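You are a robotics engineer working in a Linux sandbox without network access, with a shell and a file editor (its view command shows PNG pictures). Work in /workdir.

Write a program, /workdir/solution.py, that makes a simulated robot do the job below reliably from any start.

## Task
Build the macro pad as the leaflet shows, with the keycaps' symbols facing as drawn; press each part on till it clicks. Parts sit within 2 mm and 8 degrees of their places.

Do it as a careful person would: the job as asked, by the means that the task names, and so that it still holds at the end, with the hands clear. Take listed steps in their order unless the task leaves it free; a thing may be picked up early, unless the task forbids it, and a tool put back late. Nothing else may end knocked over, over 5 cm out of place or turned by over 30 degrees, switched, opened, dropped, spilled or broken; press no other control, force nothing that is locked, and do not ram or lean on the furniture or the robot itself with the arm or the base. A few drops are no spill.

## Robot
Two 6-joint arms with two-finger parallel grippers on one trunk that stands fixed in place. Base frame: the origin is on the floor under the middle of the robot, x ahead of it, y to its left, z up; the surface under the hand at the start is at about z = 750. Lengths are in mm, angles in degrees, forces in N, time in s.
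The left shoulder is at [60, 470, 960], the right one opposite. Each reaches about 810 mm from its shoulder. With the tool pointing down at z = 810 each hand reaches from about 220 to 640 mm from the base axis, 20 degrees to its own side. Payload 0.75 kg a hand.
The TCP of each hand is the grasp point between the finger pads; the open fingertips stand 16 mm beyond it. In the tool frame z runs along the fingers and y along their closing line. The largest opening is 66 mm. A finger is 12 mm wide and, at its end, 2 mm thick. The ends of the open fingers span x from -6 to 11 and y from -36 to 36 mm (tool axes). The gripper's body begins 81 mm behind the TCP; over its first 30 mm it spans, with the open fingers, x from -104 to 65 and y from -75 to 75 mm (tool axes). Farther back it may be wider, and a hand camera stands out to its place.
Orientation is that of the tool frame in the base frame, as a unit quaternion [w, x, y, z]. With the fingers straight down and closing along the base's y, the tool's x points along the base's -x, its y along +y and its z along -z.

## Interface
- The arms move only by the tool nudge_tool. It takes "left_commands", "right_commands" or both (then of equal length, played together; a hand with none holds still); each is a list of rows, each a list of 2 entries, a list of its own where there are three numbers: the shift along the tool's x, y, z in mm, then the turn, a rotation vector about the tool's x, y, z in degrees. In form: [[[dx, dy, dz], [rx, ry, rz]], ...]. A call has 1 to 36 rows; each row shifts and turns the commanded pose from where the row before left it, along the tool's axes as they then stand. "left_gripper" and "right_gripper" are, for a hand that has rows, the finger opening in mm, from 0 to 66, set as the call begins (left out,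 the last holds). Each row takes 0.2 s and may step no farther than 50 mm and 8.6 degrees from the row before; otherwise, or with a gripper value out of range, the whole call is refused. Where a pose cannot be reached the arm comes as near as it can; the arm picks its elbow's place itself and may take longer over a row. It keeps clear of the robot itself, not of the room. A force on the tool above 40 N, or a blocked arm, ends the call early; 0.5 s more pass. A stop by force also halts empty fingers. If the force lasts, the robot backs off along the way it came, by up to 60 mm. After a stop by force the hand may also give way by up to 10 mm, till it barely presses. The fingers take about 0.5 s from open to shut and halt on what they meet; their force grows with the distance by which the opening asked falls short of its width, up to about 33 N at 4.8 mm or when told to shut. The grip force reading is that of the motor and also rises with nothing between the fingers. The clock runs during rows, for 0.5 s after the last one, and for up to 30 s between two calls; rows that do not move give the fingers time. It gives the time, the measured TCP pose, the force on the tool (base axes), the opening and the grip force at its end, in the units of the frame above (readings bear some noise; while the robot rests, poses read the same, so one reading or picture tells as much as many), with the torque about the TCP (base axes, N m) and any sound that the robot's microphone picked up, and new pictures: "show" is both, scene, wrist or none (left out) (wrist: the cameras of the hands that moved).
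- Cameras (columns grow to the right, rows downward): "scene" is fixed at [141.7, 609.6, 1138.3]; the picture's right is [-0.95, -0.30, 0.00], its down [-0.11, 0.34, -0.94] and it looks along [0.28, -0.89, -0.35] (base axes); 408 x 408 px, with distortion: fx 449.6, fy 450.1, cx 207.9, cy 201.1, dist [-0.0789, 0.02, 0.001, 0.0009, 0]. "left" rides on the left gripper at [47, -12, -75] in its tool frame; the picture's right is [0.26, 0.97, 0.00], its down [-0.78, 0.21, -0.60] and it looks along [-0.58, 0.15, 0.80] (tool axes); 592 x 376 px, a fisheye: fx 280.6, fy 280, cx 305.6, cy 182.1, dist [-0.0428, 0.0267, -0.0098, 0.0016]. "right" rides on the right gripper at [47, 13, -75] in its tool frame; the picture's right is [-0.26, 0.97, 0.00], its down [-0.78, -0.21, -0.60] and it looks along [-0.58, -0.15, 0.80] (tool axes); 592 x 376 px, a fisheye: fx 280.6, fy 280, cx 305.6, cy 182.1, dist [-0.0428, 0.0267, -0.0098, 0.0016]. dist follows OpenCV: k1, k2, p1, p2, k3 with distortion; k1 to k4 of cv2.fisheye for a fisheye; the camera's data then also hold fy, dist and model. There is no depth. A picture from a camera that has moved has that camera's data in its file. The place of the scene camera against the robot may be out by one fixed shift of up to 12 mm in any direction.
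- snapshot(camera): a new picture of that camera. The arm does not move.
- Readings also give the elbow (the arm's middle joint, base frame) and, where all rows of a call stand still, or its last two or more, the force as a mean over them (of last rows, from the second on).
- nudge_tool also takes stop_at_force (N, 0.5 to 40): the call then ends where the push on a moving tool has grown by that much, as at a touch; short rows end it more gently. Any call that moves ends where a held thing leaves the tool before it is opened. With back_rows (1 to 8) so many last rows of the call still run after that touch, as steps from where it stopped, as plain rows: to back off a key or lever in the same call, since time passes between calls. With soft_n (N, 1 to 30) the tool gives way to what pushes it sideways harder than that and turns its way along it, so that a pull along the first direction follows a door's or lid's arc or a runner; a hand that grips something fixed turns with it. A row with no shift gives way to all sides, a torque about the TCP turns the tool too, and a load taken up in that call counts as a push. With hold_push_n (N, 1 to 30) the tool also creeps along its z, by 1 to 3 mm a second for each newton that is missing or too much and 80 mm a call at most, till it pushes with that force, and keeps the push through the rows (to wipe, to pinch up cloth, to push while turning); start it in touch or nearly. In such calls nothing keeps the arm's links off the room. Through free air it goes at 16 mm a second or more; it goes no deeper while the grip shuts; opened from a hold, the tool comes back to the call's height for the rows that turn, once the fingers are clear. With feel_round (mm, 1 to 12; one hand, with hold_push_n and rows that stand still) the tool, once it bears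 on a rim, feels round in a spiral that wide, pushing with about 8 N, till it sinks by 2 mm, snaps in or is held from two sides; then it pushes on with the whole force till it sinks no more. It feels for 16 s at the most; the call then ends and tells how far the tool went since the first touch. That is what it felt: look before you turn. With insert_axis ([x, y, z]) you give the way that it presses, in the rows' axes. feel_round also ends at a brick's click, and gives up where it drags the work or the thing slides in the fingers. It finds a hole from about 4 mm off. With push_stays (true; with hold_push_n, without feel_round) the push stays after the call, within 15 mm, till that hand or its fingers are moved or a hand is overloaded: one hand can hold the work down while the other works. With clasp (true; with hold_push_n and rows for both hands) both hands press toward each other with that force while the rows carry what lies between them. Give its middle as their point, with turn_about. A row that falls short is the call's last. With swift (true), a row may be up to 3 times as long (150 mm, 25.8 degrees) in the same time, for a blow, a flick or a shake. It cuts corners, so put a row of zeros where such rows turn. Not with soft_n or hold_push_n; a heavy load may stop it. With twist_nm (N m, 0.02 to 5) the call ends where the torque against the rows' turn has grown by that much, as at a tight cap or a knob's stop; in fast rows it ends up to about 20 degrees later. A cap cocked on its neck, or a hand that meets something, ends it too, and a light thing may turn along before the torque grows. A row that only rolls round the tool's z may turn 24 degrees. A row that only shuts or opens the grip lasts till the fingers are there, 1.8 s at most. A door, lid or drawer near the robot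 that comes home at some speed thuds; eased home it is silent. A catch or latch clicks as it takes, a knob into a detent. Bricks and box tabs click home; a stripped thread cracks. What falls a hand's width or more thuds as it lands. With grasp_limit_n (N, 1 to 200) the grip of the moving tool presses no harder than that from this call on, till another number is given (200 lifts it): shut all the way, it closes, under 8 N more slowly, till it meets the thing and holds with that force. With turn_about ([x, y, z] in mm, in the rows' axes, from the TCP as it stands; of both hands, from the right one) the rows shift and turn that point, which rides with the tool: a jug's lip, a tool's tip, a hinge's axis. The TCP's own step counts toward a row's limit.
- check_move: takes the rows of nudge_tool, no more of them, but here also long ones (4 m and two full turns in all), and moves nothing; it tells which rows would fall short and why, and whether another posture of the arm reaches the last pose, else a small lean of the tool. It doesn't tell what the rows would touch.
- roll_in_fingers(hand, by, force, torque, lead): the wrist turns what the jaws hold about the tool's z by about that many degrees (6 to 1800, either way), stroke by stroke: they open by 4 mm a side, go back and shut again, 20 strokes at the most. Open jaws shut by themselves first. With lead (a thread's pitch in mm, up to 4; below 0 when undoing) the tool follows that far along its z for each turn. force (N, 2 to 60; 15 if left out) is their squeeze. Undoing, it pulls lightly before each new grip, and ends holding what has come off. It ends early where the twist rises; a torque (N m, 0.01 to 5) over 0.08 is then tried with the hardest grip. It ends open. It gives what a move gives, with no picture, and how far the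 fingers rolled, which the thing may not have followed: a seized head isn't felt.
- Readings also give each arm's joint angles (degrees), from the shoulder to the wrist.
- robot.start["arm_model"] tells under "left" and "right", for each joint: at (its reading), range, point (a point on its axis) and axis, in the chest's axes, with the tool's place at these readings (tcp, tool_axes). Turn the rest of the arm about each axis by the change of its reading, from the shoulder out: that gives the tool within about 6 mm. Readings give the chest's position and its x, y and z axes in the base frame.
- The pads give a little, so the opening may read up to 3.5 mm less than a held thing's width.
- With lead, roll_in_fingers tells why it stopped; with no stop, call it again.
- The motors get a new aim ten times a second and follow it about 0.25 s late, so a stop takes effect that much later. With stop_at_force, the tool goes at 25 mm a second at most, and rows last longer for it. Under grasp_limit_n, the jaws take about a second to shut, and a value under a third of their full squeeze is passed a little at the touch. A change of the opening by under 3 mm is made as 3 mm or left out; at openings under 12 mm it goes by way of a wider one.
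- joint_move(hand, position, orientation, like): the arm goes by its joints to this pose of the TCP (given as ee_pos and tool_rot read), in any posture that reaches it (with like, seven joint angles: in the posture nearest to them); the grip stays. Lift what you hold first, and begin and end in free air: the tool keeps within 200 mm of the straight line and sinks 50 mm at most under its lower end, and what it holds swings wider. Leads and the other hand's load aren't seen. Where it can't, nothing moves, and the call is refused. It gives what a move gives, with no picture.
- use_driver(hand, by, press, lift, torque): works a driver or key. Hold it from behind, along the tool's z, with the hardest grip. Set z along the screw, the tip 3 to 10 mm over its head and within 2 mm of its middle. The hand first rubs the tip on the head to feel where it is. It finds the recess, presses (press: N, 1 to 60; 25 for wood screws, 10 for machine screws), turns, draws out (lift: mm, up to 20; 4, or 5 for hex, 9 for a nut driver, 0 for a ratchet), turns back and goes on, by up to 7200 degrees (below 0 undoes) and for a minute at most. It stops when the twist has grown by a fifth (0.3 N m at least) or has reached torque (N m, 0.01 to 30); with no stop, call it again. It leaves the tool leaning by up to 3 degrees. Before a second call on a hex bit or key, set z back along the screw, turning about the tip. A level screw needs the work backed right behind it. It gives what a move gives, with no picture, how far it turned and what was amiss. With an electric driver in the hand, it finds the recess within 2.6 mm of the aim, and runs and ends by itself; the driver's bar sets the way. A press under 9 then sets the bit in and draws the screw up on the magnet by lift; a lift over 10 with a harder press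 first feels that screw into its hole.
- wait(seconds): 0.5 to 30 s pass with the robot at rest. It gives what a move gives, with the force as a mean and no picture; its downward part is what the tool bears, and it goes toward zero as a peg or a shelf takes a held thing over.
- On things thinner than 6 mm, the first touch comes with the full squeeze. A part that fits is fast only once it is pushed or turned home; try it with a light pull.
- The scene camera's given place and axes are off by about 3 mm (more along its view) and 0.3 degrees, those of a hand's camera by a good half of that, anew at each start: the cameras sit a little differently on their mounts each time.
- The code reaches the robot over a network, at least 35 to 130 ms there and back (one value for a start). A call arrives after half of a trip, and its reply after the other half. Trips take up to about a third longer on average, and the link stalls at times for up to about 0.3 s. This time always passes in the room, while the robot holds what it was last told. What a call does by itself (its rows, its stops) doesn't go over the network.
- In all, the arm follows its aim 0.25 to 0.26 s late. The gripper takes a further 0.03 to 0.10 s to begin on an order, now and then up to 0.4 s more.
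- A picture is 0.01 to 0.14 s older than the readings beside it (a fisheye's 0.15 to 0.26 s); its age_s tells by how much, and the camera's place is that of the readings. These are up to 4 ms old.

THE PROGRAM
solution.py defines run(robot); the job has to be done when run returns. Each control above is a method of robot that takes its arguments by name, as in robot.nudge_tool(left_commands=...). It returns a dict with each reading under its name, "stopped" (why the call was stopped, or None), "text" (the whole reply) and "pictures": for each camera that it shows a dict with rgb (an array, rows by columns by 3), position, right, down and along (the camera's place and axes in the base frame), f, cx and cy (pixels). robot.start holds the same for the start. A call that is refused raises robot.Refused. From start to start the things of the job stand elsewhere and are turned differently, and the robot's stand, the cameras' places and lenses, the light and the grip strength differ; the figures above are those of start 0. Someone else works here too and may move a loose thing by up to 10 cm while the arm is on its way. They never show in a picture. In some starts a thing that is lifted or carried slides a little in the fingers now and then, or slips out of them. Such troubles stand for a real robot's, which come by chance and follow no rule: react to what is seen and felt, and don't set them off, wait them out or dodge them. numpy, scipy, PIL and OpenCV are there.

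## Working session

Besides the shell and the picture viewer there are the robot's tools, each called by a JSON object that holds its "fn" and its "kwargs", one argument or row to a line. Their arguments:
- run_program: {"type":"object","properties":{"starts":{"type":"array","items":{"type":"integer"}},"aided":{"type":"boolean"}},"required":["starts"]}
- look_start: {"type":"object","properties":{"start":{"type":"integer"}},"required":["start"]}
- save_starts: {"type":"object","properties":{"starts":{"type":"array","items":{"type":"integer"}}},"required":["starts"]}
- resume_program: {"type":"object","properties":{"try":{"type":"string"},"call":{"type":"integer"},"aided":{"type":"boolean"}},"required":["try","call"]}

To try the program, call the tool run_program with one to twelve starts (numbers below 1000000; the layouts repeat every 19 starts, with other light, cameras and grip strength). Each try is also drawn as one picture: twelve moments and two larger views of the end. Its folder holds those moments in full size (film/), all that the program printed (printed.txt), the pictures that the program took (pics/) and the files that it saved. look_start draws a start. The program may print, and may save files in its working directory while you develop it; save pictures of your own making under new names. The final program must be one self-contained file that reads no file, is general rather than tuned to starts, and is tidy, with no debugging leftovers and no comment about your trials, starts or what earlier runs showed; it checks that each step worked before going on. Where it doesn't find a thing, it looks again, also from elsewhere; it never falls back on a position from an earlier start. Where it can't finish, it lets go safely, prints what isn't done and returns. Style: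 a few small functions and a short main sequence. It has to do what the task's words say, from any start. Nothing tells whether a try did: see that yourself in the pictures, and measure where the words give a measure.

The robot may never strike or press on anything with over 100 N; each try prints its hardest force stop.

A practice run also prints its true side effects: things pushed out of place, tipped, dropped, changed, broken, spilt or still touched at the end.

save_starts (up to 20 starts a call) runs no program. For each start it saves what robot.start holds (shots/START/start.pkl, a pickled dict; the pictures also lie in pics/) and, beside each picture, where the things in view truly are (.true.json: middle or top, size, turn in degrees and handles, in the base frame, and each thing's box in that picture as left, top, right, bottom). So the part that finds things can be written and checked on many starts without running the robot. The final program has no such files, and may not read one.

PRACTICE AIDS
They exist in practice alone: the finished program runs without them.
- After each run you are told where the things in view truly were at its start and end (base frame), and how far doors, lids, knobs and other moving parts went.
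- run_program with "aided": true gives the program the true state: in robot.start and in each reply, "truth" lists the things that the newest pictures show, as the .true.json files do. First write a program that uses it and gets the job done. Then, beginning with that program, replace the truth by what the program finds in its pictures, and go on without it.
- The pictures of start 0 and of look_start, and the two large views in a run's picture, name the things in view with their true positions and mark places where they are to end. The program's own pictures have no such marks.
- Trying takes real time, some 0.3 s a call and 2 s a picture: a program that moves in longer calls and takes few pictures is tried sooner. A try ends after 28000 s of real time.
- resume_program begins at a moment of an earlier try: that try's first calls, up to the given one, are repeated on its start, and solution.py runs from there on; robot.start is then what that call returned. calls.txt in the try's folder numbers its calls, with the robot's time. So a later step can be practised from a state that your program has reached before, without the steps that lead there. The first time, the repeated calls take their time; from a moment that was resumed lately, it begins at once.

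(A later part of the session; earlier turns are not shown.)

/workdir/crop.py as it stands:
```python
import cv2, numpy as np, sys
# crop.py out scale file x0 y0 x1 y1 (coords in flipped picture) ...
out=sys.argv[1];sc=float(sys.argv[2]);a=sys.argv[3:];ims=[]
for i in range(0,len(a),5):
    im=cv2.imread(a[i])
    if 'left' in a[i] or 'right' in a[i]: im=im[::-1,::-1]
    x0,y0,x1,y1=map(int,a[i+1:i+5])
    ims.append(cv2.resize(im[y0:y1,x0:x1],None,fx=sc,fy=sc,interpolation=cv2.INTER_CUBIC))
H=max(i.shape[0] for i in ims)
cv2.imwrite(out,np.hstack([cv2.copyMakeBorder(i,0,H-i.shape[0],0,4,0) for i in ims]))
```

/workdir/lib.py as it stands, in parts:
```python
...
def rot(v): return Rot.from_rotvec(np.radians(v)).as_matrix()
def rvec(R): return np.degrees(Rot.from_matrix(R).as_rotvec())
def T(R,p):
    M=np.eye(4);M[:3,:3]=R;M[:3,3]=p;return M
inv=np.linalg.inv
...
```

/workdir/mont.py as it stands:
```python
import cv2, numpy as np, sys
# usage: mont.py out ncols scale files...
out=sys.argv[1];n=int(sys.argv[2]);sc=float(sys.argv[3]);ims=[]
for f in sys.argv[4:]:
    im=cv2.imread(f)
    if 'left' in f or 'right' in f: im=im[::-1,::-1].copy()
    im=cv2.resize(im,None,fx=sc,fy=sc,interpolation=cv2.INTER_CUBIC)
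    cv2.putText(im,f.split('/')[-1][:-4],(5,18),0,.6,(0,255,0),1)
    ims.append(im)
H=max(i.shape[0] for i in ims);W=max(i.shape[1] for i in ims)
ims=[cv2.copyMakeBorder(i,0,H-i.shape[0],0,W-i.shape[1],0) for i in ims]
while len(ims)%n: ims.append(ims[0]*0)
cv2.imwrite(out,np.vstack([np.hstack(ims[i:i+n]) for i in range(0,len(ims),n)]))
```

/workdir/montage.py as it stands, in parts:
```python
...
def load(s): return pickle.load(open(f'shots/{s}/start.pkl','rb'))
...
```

```bash
cd /workdir; python3 mont.py v/a.png 3 1 $(ls runs/005_start0/pics/*.png | grep -v 000_ | head -15); python3 mont.py v/b.png 3 1 $(ls runs/005_start0/pics/*.png | grep -v 000_ | tail -n +16)
```

```text
(no output)
```

View /workdir/v/a.png

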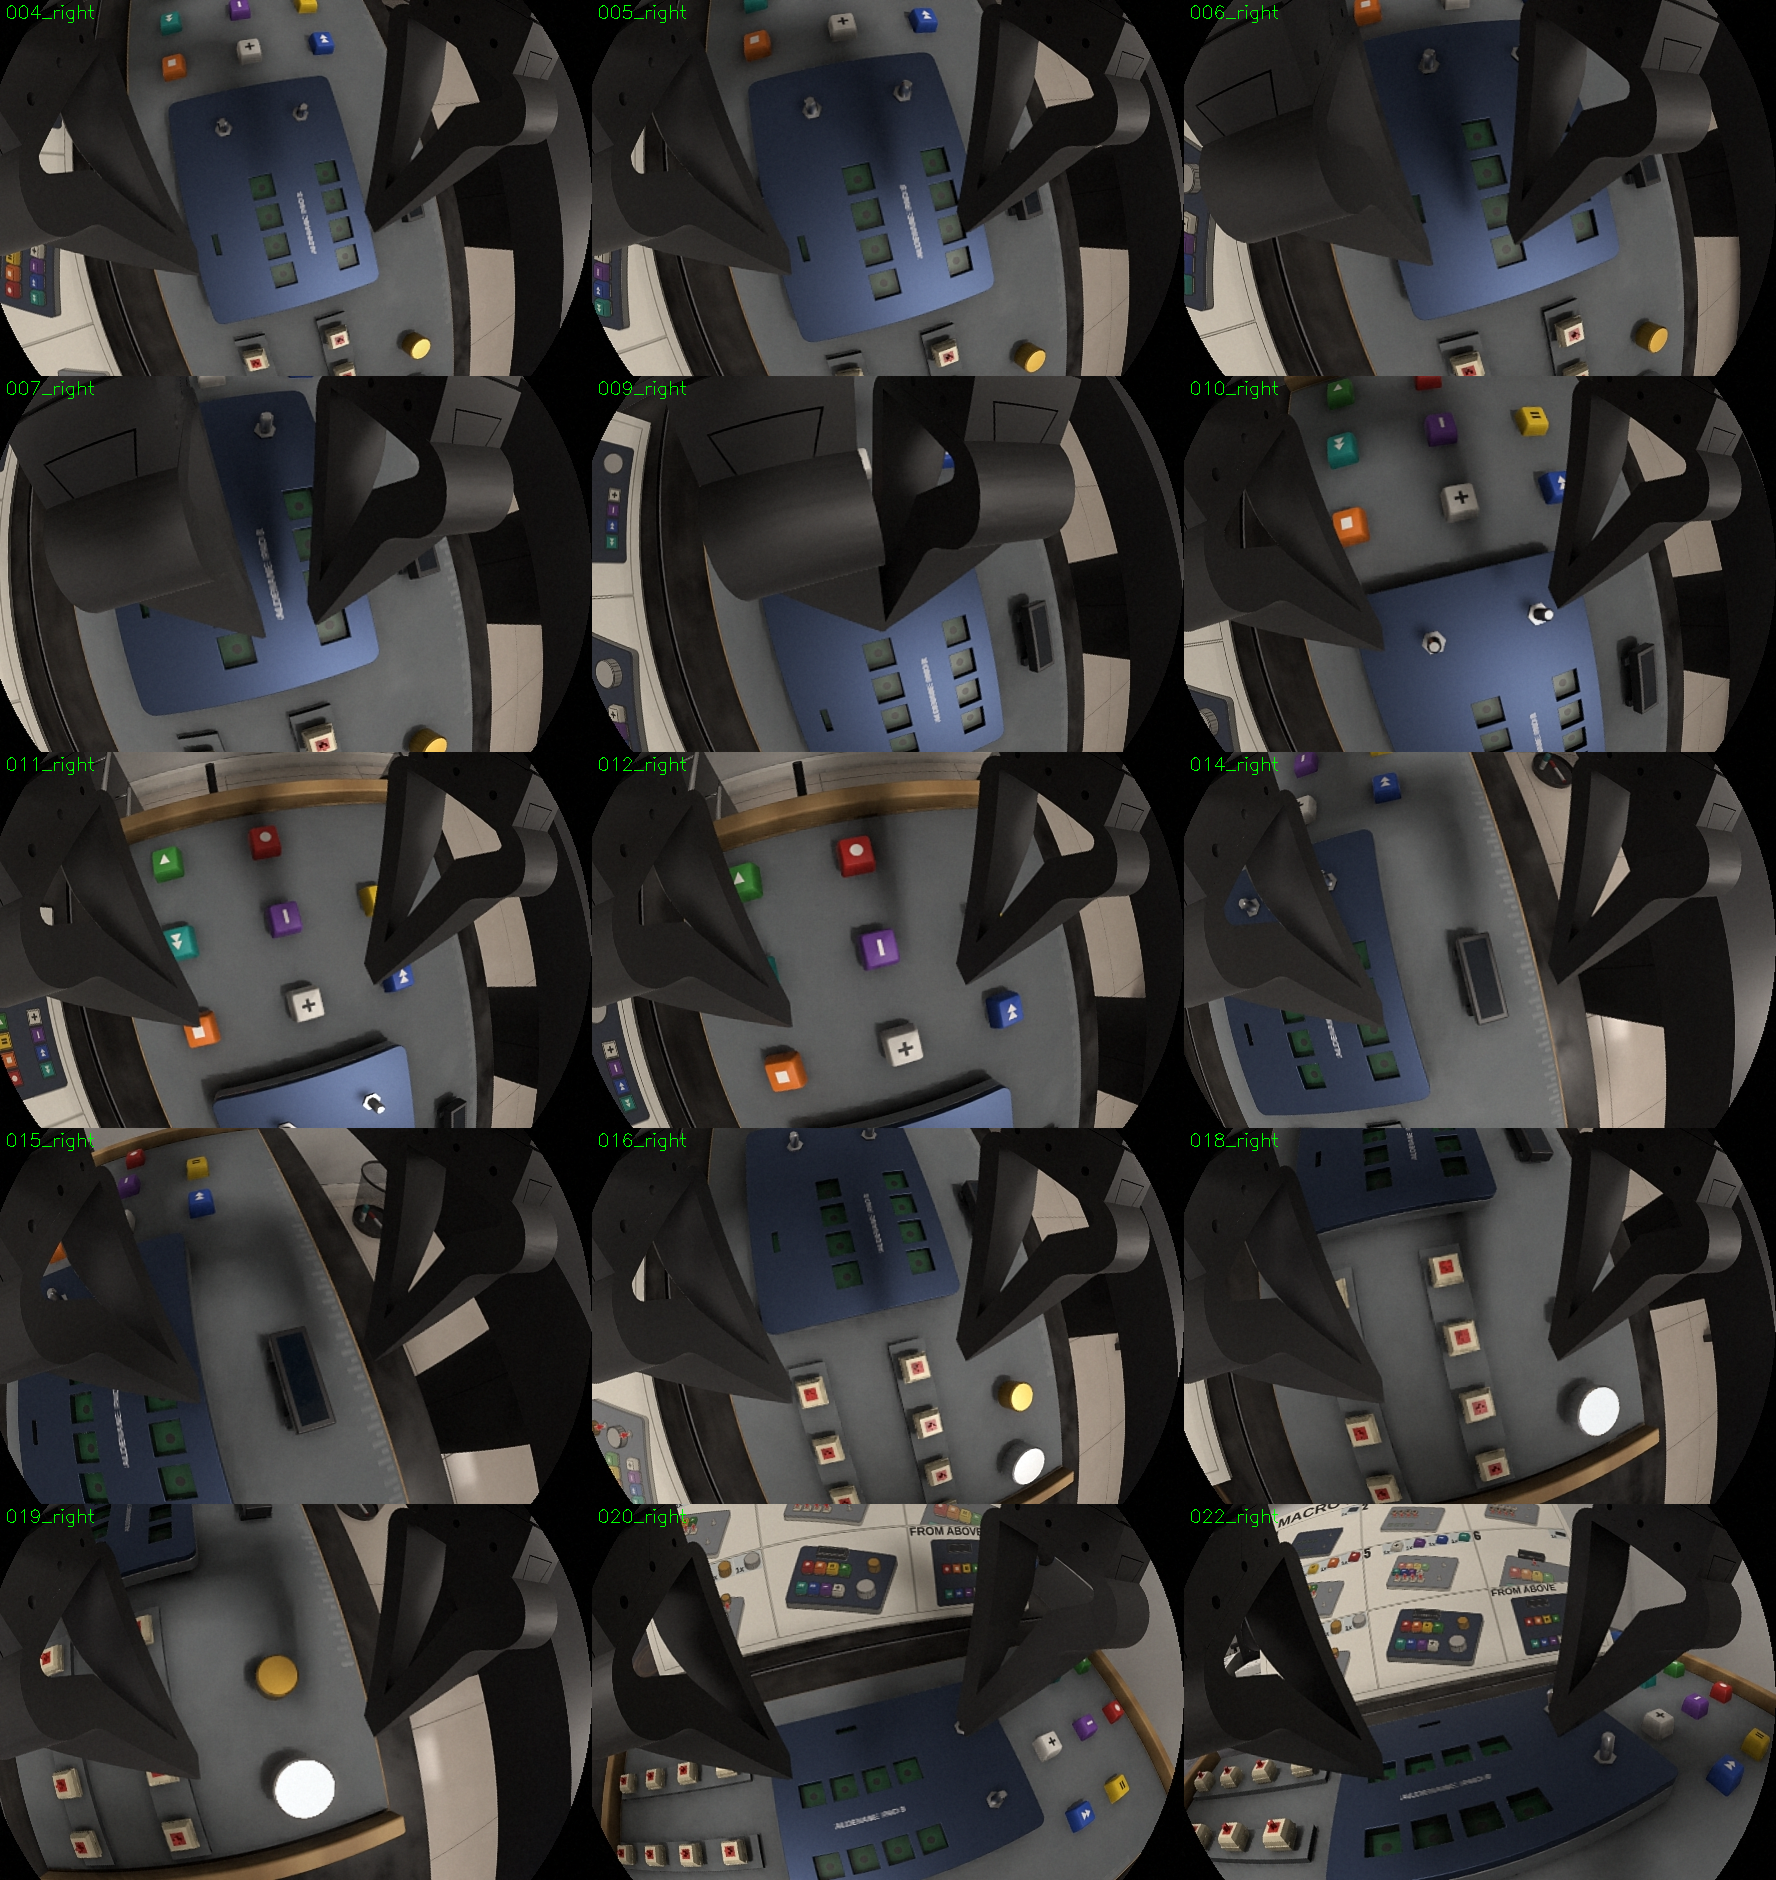

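View /workdir/v/b.png

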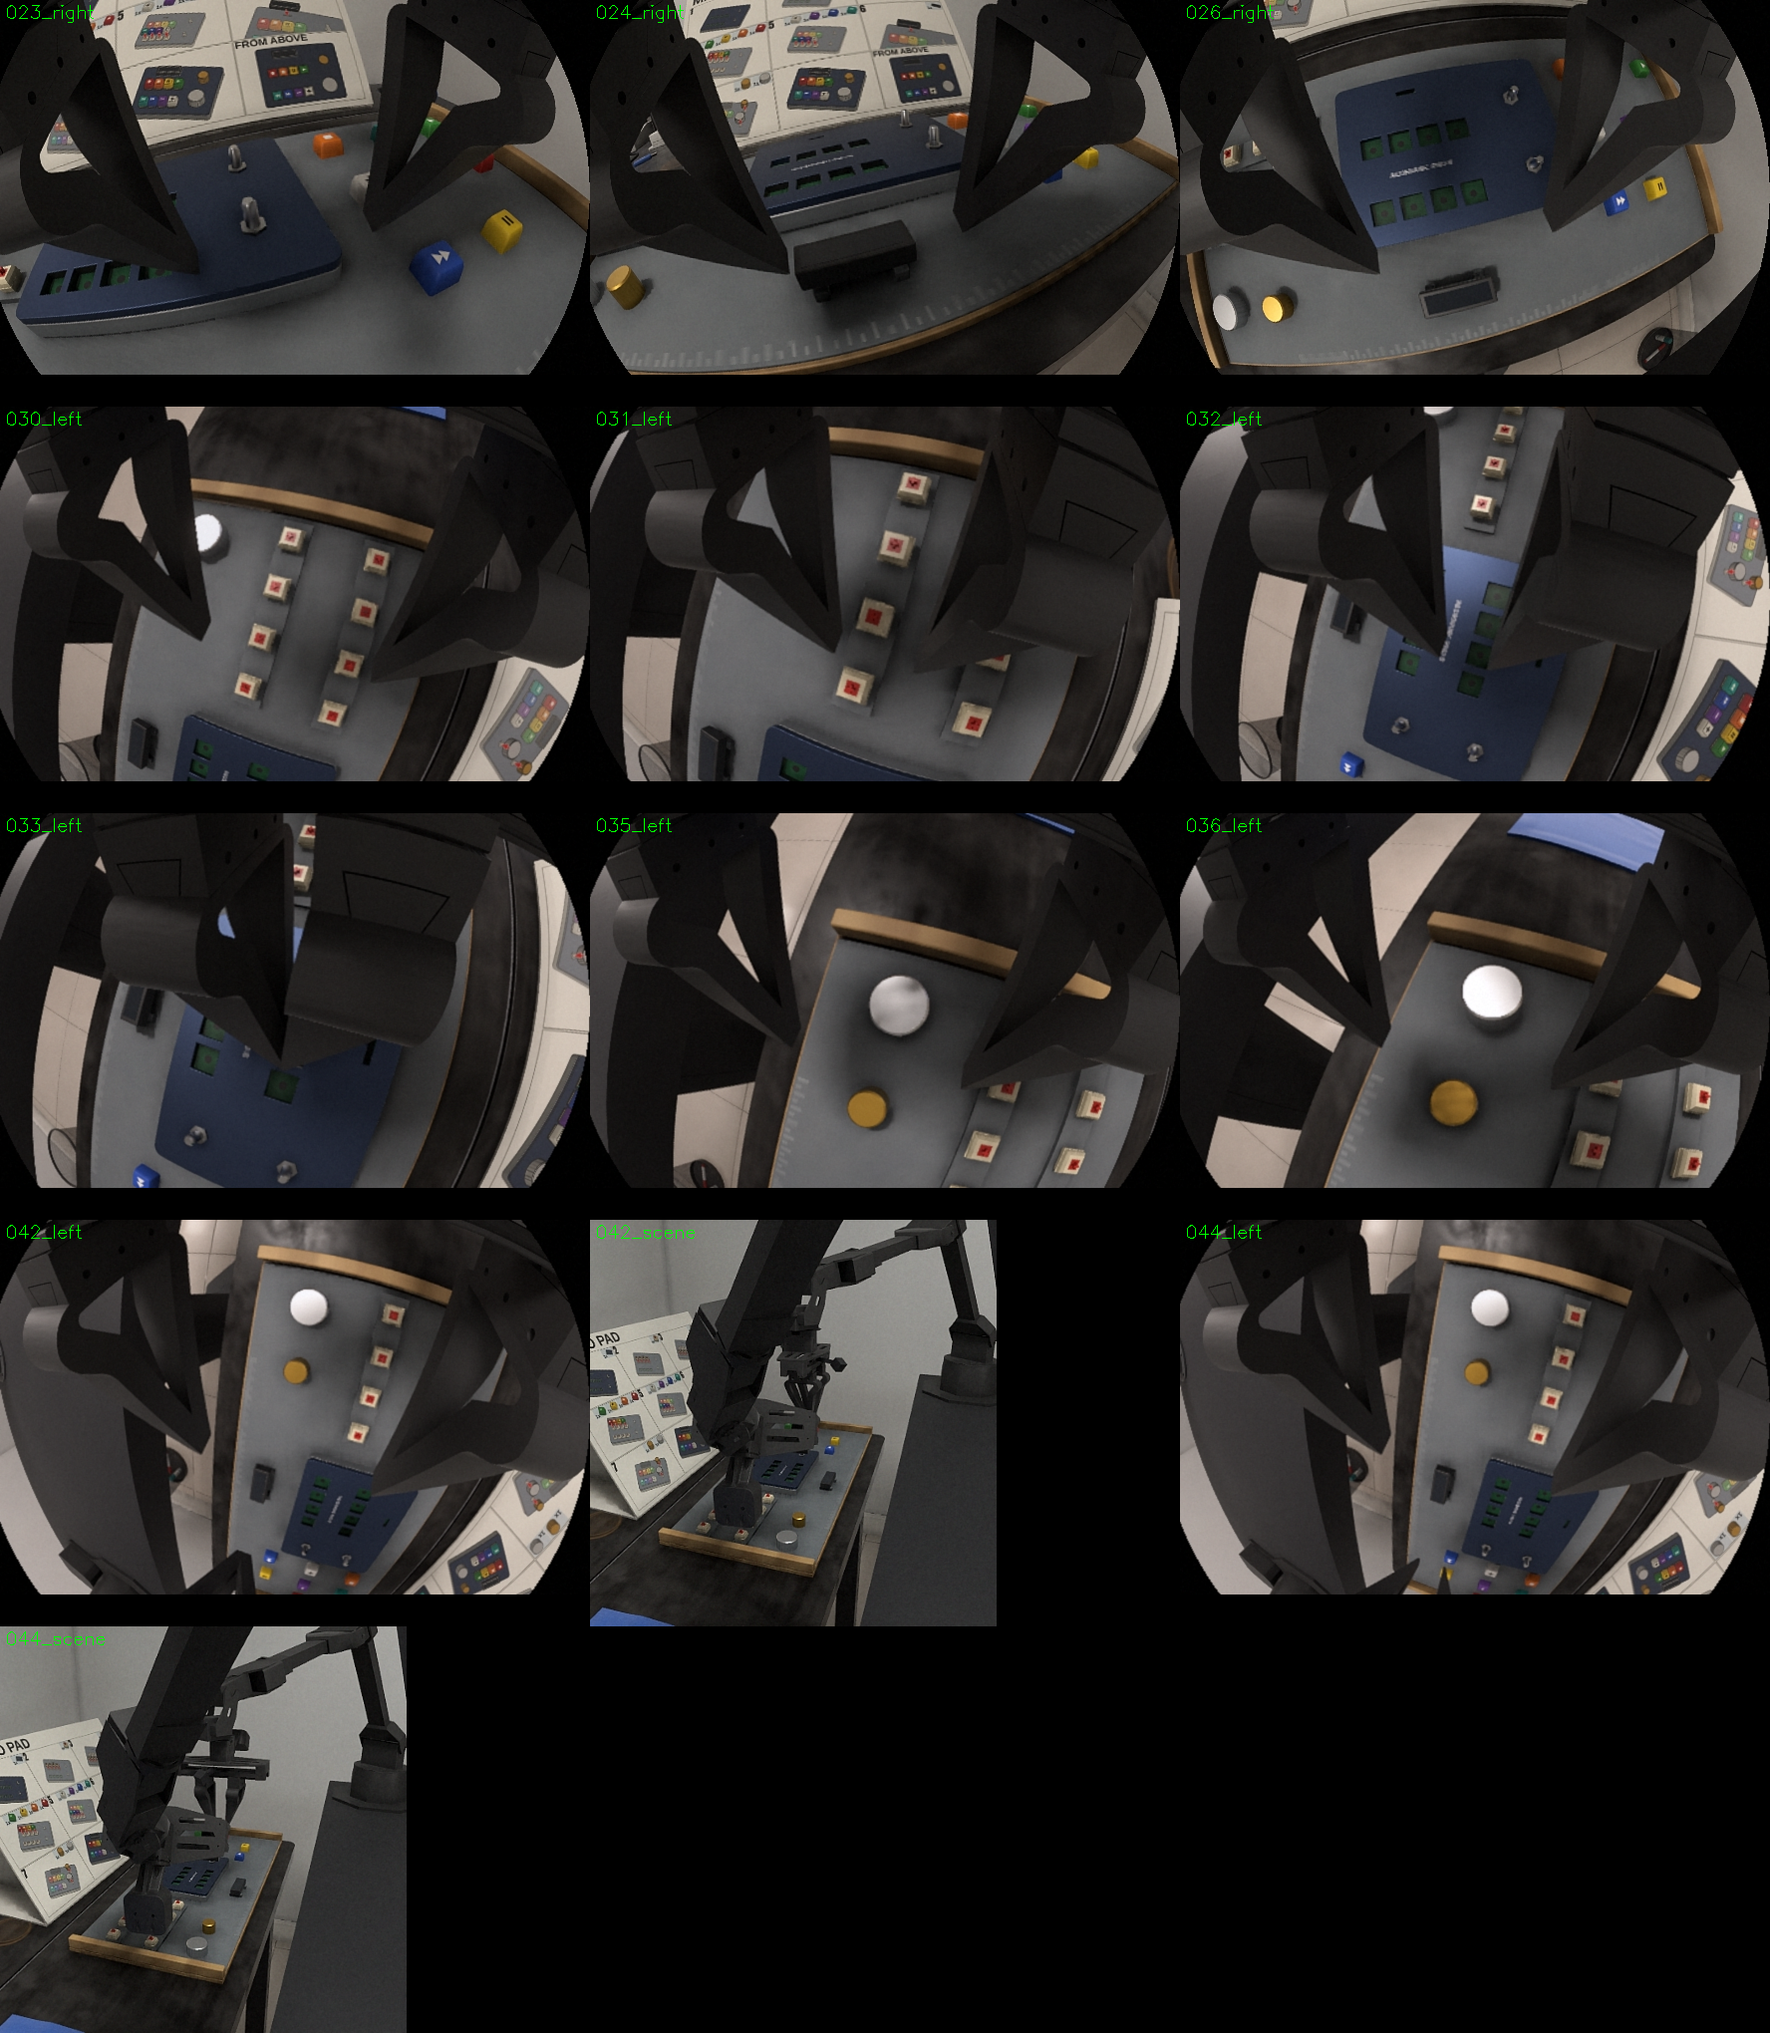

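```bash
cd /workdir; cat > vis.py <<'E'
from lib import *
import cv2, json, glob
def proj(c,P):
    P=np.asarray(P,float);r=np.hypot(P[...,0],P[...,1])+1e-9;t=np.arctan2(r,P[...,2]);k=c['dist'];t2=t*t
    d=t*(1+t2*(k[0]+t2*(k[1]+t2*(k[2]+t2*k[3]))))/r
    return np.stack([c['f']*d*P[...,0]+c['cx'],c['fy']*d*P[...,1]+c['cy']],-1)
def ray(c,uv):
    uv=np.asarray(uv,float);x=(uv[...,0]-c['cx'])/c['f'];y=(uv[...,1]-c['cy'])/c['fy'];d=np.hypot(x,y)+1e-9;t=d.copy();k=c['dist']
    for _ in range(8):
        t2=t*t;t=d/(1+t2*(k[0]+t2*(k[1]+t2*(k[2]+t2*k[3]))))
    return np.stack([np.sin(t)*x/d,np.sin(t)*y/d,np.cos(t)],-1)
def campose(c): return T(Rot.from_matrix(np.array([c['right'],c['down'],c['along']]).T).as_matrix(),c['position'])
def ap(M,P): return np.asarray(P,float)@M[:3,:3].T+M[:3,3]
def loadpic(f):
    c=json.load(open(f[:-4]+'.json'));c['rgb']=cv2.imread(f)[:,:,::-1].copy();c['name']=f;return c
def flip(uv): return np.array([591,375])-np.asarray(uv,float)
def ex(v): return T(rot(v[3:]),v[:3])
def ortho(c,W,z,x0,x1,y0,y1,s):
    xs=np.arange(x1,x0,-1/s);ys=np.arange(y1,y0,-1/s)
    X,Y=np.meshgrid(xs,ys,indexing='ij');P=np.stack([X,Y,X*0+z],-1)
    uv=proj(c,ap(inv(W),P)).astype(np.float32)
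    return cv2.remap(c['rgb'],uv[...,0],uv[...,1],cv2.INTER_CUBIC)
E
cat > ba0.py <<'E'
from vis import *
from scipy.optimize import least_squares
K=dict(orange=[447,-203,769.3],white=[387,-203,769.3],blue=[327,-203,769.3],teal=[447,-252,769.3],purple=[387,-252,769.3],yellow=[327,-252,769.3],red=[387,-301,769.3],
 s4=[435,20,777],s3=[435,55,777],s8=[375,20,777],s7=[375,55,777],s6=[375,90,777])
obs={'004':dict(orange=(174,62),white=(250,47),blue=(322,41),teal=(171,19),purple=(239,5),s4=(256,361),s8=(339,339),b4=(262,186),b3=(268,215),b2=(275,245),b1=(284,274),f4=(326,172),f3=(333,200),f2=(341,228),f1=(347,256),slot=(217,244),gold=(421,347),shb=(224,127),shf=(301,111)),
'005':dict(orange=(163,40),white=(251,22),blue=(335,16),b4=(266,179),b3=(274,214),b2=(284,249),b1=(292,283),f4=(342,161),f3=(350,194),f2=(359,228),f1=(367,261),s8=(354,357),slot=(213,248),gold=(443,360),shb=(220,108),shf=(311,92)),
'016':dict(s4=(219,265),s3=(236,324),s8=(326,239),s7=(339,297),s6=(348,347),b4=(236,61),b3=(241,88),b2=(248,117),b1=(255,148),f4=(303,54),f3=(311,77),f2=(319,104),f1=(328,132),gold=(429,268),silver=(437,338),slot=(184,114)),
'026':dict(b1=(192,149),b2=(221,142),b3=(250,135),b4=(278,129),f1=(202,214),f2=(233,207),f3=(264,200),f4=(294,192),blue=(442,203),yellow=(482,187),slot=(225,93),disp=(280,301),gold=(95,310),silver=(44,313),shb=(332,97),shf=(356,164)),
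'014':dict(blue=(202,28),disp=(300,225),slot=(65,282),f1=(199,312),b1=(127,323),b2=(119,290),shb=(64,153),shf=(145,129)),
'020':dict(b1=(219,290),b2=(251,282),b3=(284,274),b4=(315,266),f1=(237,361),f2=(271,353),f3=(306,344),f4=(340,335),slot=(254,225),white=(460,238),purple=(497,219),red=(524,202),yellow=(529,281),blue=(492,312),shf=(404,296),s8=(141,345))}
names=sorted({k for o in obs.values() for k in o if k not in K})
cs={n:loadpic(f'runs/005_start0/pics/{n}_right.png') for n in obs}
def unpack(x):
    P=dict(K);P.update({n:x[3*i:3*i+3] for i,n in enumerate(names)})
    W={n:campose(cs[n])@ex(x[3*len(names)+6*i:][:6]) for i,n in enumerate(obs)}
    return P,W
def res(x):
    P,W=unpack(x)
    return np.concatenate([(proj(cs[n],ap(inv(W[n]),[P[k] for k in o]))-flip(list(o.values()))).ravel() for n,o in obs.items()])
x=np.r_[np.tile([400,-60,770.],len(names)),np.zeros(6*len(obs))]
r=least_squares(res,x,loss='soft_l1');print(np.abs(r.fun).mean(),np.abs(r.fun).max())
P,W=unpack(r.x)
for n in names: print(n,P[n])
for i,n in enumerate(obs):
    D=W[n]@inv(campose(cs[n]));tcp=campose(cs[n])[:3,3]+89*np.array(cs[n]['along'])
    print(n,r.x[3*len(names)+6*i:][:6],'world rot',rvec(D[:3,:3]),'shift at tcp',ap(D,tcp)-tcp)
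pickle.dump(W,open('W0.pkl','wb'))
im=np.hstack([ortho(cs[n],W[n],np.mean([P[k][2] for k in ['b1','b4','f1','f4']]),290,480,-190,20,4) for n in ['004','026']])
cv2.imwrite('v/a.png',im[:,:,::-1])
E
python3 ba0.py
```

```text
0.44972796233683326 1.8896741729561057
b1 [401.19 -37.66 777.87]
b2 [401.29 -56.84 776.37]
b3 [401.61 -76.17 776.51]
b4 [401.25 -94.79 777.71]
disp [295.44 -70.72 775.81]
f1 [358.13 -38.06 779.03]
f2 [358.16 -56.98 777.66]
f3 [358.2  -76.29 776.68]
f4 [357.99 -95.22 776.09]
gold [308.94  59.77 776.3 ]
shb [ 417.1  -136.72  781.79]
shf [ 365.59 -137.63  780.01]
silver [309.77 114.79 779.14]
slot [436.59 -66.17 778.52]
004 [ 2.33  1.17 -6.09  1.46 -1.18  0.46] world rot [ 1.59  0.78 -0.78] shift at tcp [1.62 1.52 5.85]
005 [ 0.8   2.59 -5.66  2.02 -0.66  0.49] world rot [ 2.02  0.14 -0.81] shift at tcp [0.76 1.1  5.59]
016 [ 2.38  3.43 -6.78  2.02 -1.74  0.37] world rot [ 2.26  1.19 -0.83] shift at tcp [0.65 0.51 6.84]
026 [-4.18  0.89 -4.28  1.39  2.51  0.81] world rot [ 2.87  0.7  -0.39] shift at tcp [-2.08  0.68  4.02]
014 [ 7.91  8.3  -8.53  3.94 -3.71 -0.28] world rot [ 4.61  2.76 -0.7 ] shift at tcp [ 2.98 -1.74  8.79]
020 [-2.42  5.73 -4.08  2.65  1.66  1.58] world rot [ 2.88  1.96 -0.34] shift at tcp [-1.04  0.56  4.37]
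```

View /workdir/v/a.png

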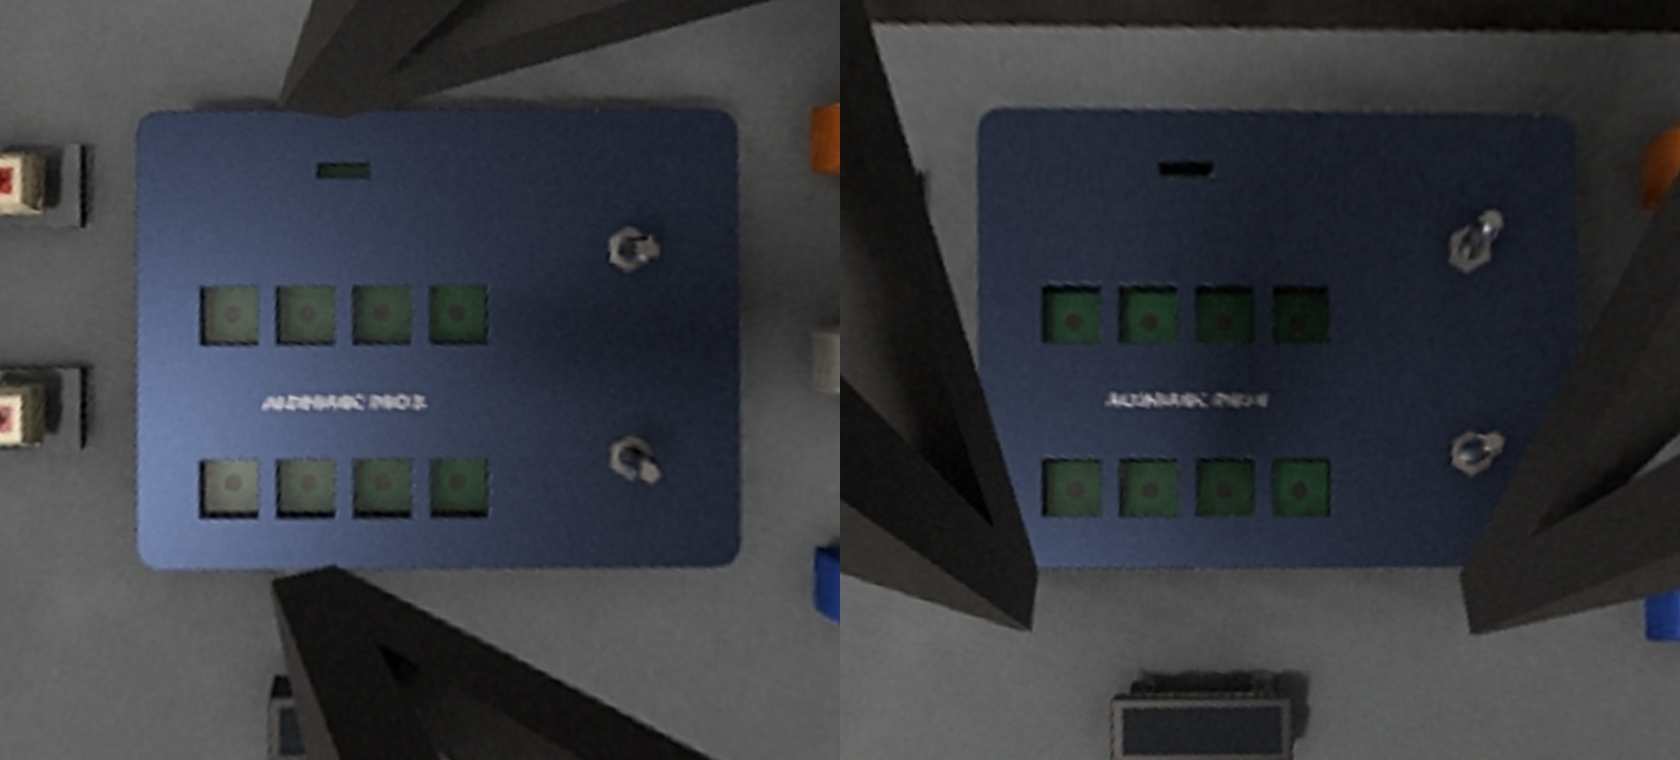

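```bash
cd /workdir; P=runs/005_start0/pics; python3 crop.py v/a.png 7 $P/018_right.png 235 110 325 240 $P/022_right.png 10 290 130 376  $P/023_right.png 215 130 285 250; python3 crop.py v/b.png 5 $P/024_right.png 190 200 340 320 $P/014_right.png 260 165 335 280 $P/024_right.png 0 250 80 330 $P/023_right.png 400 200 480 310; python3 crop.py v/c.png 9 runs/003_start0/pics/009_right.png 240 290 400 370
```

```text
(no output)
```

View /workdir/v/a.png

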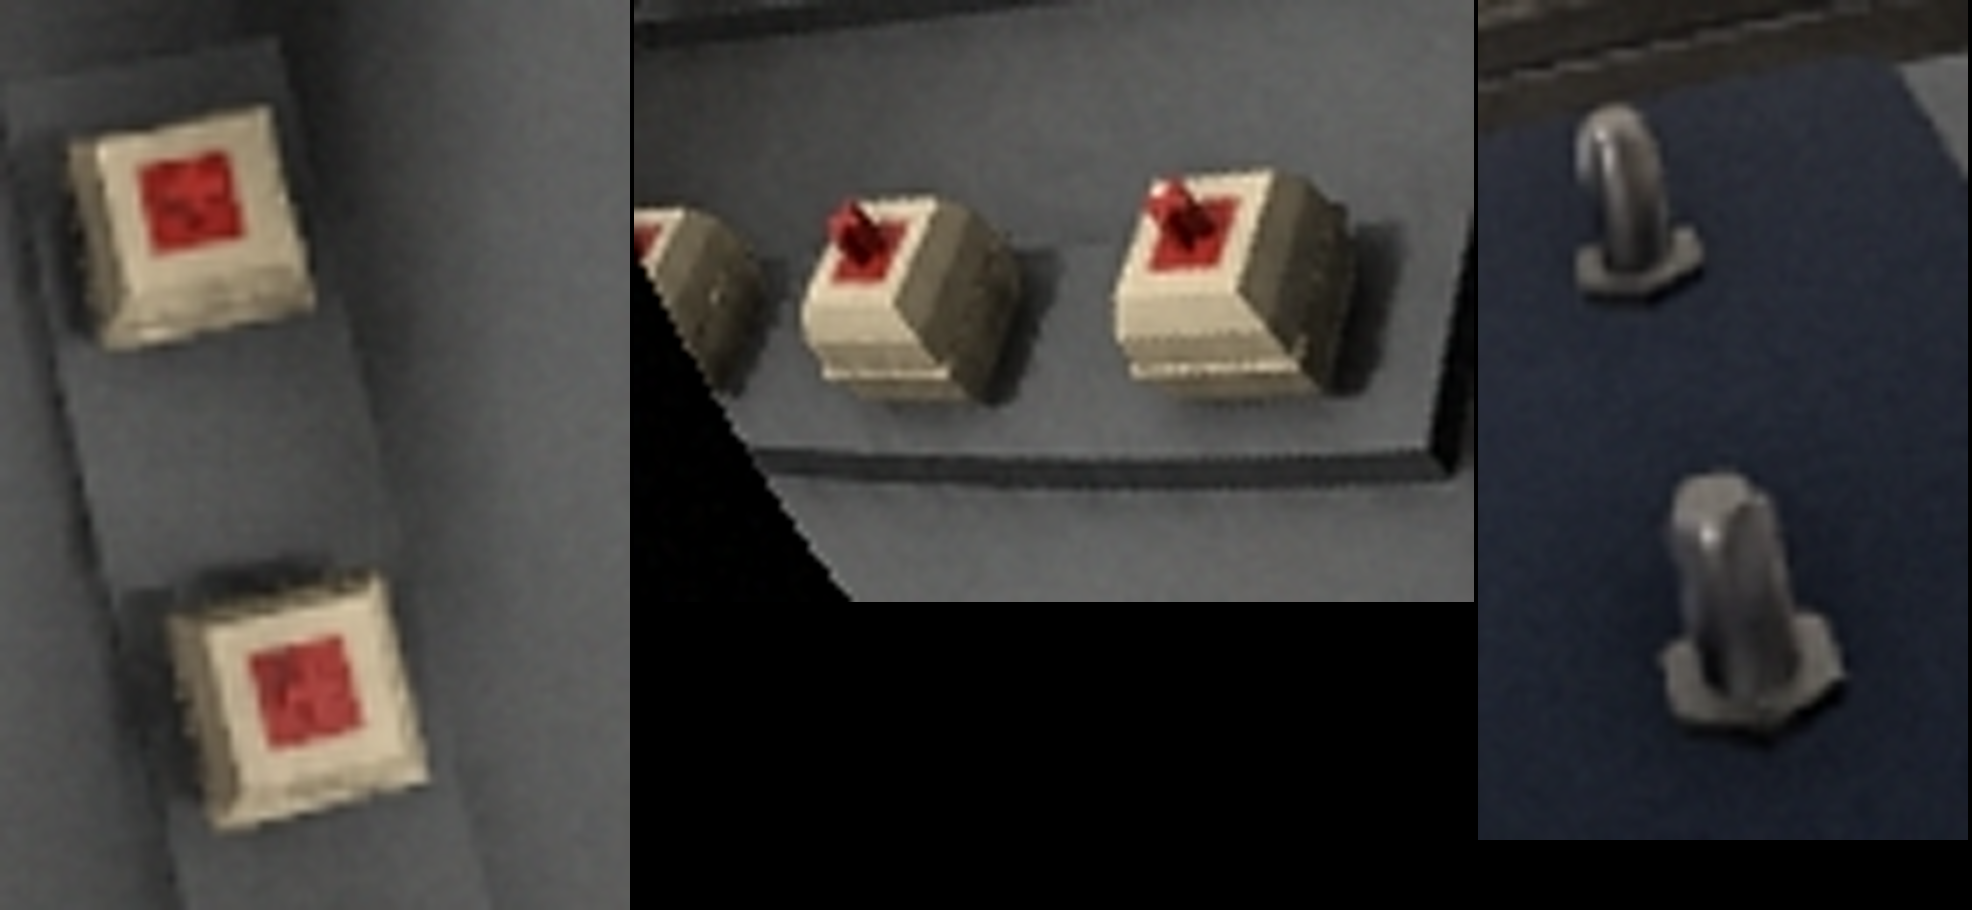

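View /workdir/v/b.png

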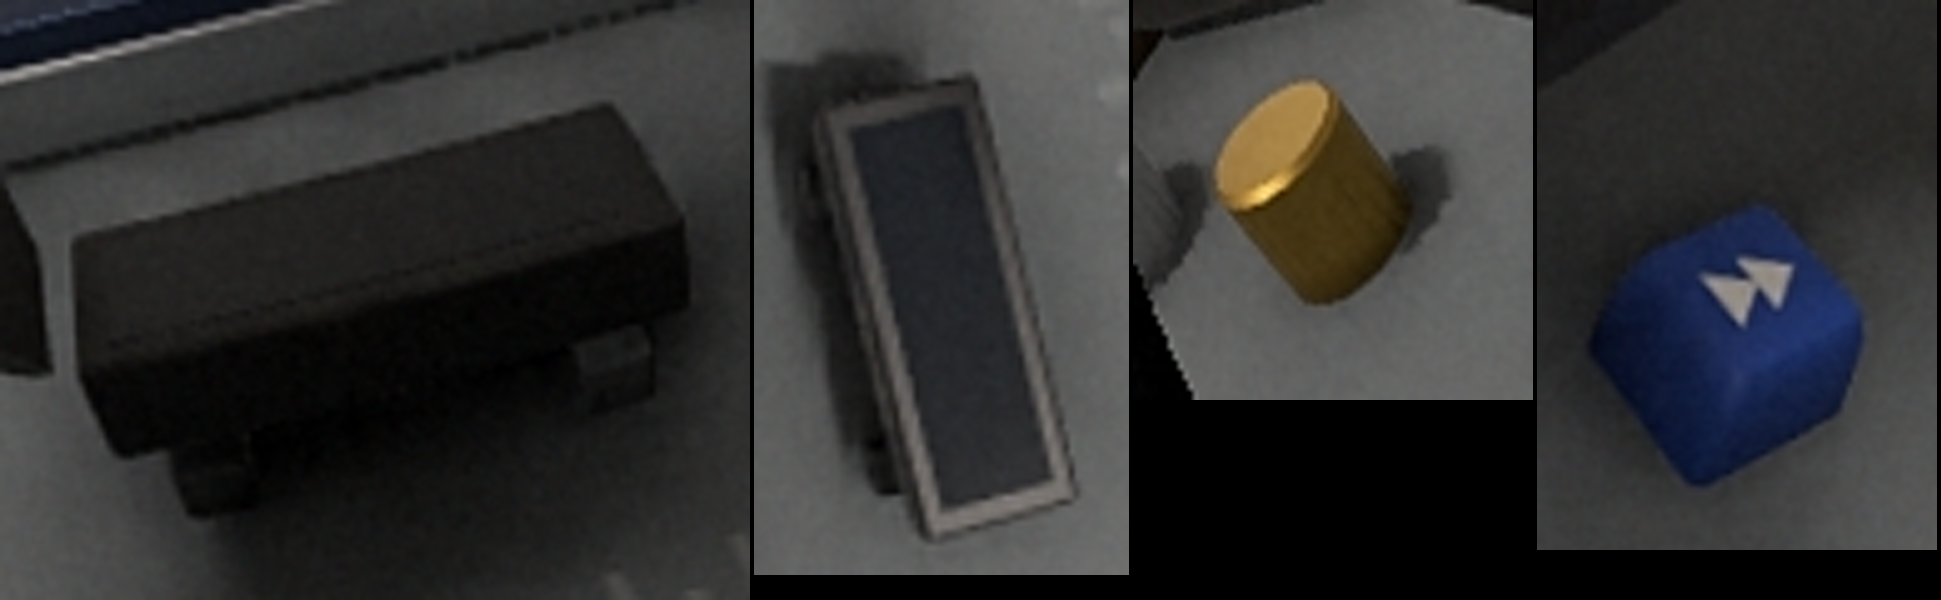

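```bash
cd /workdir; cat > edge.py <<'E'
from vis import *
from scipy.spatial import ConvexHull
def ring(a,b,z,r=0.,at=(0,0),n=4):
    """Rounded rectangle, counter-clockwise."""
    out=[]
    for k,(sx,sy) in enumerate([(1,1),(-1,1),(-1,-1),(1,-1)]):
        for t in (np.radians(90*k+np.linspace(0,90,n)) if r else [0]):
            out.append([at[0]+sx*(a/2-r)+r*np.cos(t),at[1]+sy*(b/2-r)+r*np.sin(t),z])
    return np.array(out)
def circle(d,z,at=(0,0),n=24):
    t=np.arange(n)*2*np.pi/n
    return np.c_[at[0]+d/2*np.cos(t),at[1]+d/2*np.sin(t),t*0+z]
def poly(pts,z): return np.c_[np.array(pts,float),np.full(len(pts),z)]
class Shape:
    def __init__(s,solid,marks=(),outline=True):
        s.solid=np.vstack(solid);s.marks=list(marks);s.outline=outline
        s.V=np.vstack([s.solid]+s.marks);k=len(s.solid);E=[]
        for m in s.marks:
            E+=[(k+i,k+(i+1)%len(m)) for i in range(len(m))];k+=len(m)
        s.E=np.array(E,int).reshape(-1,2);s._pl=None
    @property
    def planes(s):
        if s._pl is None: s._pl=np.unique(ConvexHull(s.solid).equations.round(4),axis=0)
        return s._pl
def samples(c,sh,M,gap=2.5):
    """(i,j,t) along the visible edges of shape sh at pose M in the camera."""
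    V=ap(M,sh.V);E=sh.E
    if sh.outline:
        S=V[:len(sh.solid)];w=S.mean(0);w/=np.linalg.norm(w);a=np.cross(w,[1,0,0.1]);a/=np.linalg.norm(a);b=np.cross(w,a)
        h=cv2.convexHull((np.c_[S@a,S@b]/(S@w)[:,None]*1000).astype(np.float32),returnPoints=False).ravel()
        E=np.vstack([E,np.c_[h,np.roll(h,-1)]])
    uv=proj(c,V);L=np.linalg.norm(uv[E[:,0]]-uv[E[:,1]],axis=1)
    n=np.maximum(np.floor(L/gap),L>1.2).astype(int)
    k=np.repeat(np.arange(len(E)),n);t=(np.arange(n.sum())-np.repeat(np.cumsum(n)-n,n)+.5)/n[k]
    return E[k,0],E[k,1],t
def hidden(P,sh,M,margin):
    """Whether the camera's rays to P (camera frame) pass through the shape at M."""
    Mi=inv(M);o=Mi[:3,3];d=ap(Mi,P)-o;pl=sh.planes
    a=pl[:,:3]@o+pl[:,3]-margin;b=d@pl[:,:3].T
    t=-a/np.where(np.abs(b)<1e-9,1e-9,b)
    return np.maximum(np.where(b<0,t,-np.inf).max(1),0)<np.minimum(np.where(b>=0,t,np.inf).min(1),1)
def prep(c):
    if 'img' not in c:
        im=np.sqrt(c['rgb'].astype(np.float32)+4)*16
        y=im.mean(2,keepdims=True)
        c['img']=cv2.GaussianBlur(y+2.0*(im-y),(0,0),.7)
    return c['img']
def find_edges(c,uv,tan,reach):
    img=prep(c);nor=np.c_[-tan[:,1],tan[:,0]]
    s=np.arange(-reach-1.5,reach+1.6,.5)
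    prof=0
    for o in (-1,0,1):
        g=(uv[:,None]+o*tan[:,None]+s[None,:,None]*nor[:,None]).astype(np.float32)
        prof=prof+cv2.remap(img,g[...,0],g[...,1],cv2.INTER_LINEAR)/3
    g=np.linalg.norm(prof[:,2:]-prof[:,:-2],axis=2);s=s[1:-1]
    m=g[:,1:-1];peak=(m>=g[:,:-2])&(m>g[:,2:])
    sc=np.where(peak,np.minimum(m,25)**.7*np.exp(-.5*(s[1:-1]/(.6*reach))**2),0)
    k=sc.argmax(1);i=np.arange(len(k));a,b,d=g[i,k],g[i,k+1],g[i,k+2]
    off=s[k+1]+.25*(a-d)/np.minimum(a-2*b+d,-1e-6)
    return uv+np.clip(off,-reach-1,reach+1)[:,None]*nor,nor,np.where(sc[i,k]>0,b,0)
def inview(c,uv):
    return (uv[:,0]>4)&(uv[:,0]<587)&(uv[:,1]>4)&(uv[:,1]<371)&(np.hypot(uv[:,0]-c['cx'],uv[:,1]-c['cy'])<270)
def draw(c,uvs,sc=2,cols=None):
    im=cv2.resize(c['rgb'][:,:,::-1],None,fx=sc,fy=sc,interpolation=cv2.INTER_CUBIC)
    for k,uv in enumerate(uvs):
        col=(cols or [(0,255,0),(0,0,255),(255,0,255),(0,255,255)])[k%4]
        for u in uv: cv2.circle(im,tuple(np.round(((u+.5)*sc-.5)*16).astype(int).tolist()),10,col,-1,cv2.LINE_AA,4)
    return im[::-1,::-1].copy()
E
cat > o1.py <<'E'
from edge import *
W=pickle.load(open('W0.pkl','rb'))
import sys
c=loadpic('runs/005_start0/pics/011_right.png');c2=loadpic('runs/005_start0/pics/012_right.png')
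from scipy.optimize import least_squares
K=dict(orange=[447,-203,769.3],white=[387,-203,769.3],blue=[327,-203,769.3],teal=[447,-252,769.3],purple=[387,-252,769.3],yellow=[327,-252,769.3],red=[387,-301,769.3],green=[447,-301,769.3])
ims=[]
for c,o in [(c,dict(green=(166,109),red=(265,84),purple=(286,164),teal=(177,191),white=(309,253),blue=(403,224),orange=(199,281))),(c2,dict(green=(148,127),red=(264,98),purple=(289,196),white=(314,297),blue=(420,260),orange=(191,324)))]:
    r=least_squares(lambda x:(proj(c,ap(inv(campose(c)@ex(x)),[K[k] for k in o]))-flip(list(o.values()))).ravel(),np.zeros(6));print(r.x,np.abs(r.fun).max())
    Wc=campose(c)@ex(r.x)
    ims.append(np.hstack([ortho(c,Wc,769.3,K[k][0]-12,K[k][0]+12,K[k][1]-12,K[k][1]+12,10) for k in K]))
c=loadpic('runs/005_start0/pics/026_right.png')
ims.append(np.hstack([ortho(c,W['026'],769.3,K[k][0]-12,K[k][0]+12,K[k][1]-12,K[k][1]+12,10) for k in K]))
cv2.imwrite('v/a.png',np.vstack(ims)[:,:,::-1])
E
python3 o1.py
```

```text
[ 0.17  2.58 -1.    1.41  0.56  1.25] 1.3134827554186472
[ 0.86  2.42 -1.04  1.35  0.7   1.21] 0.772700306669492
```

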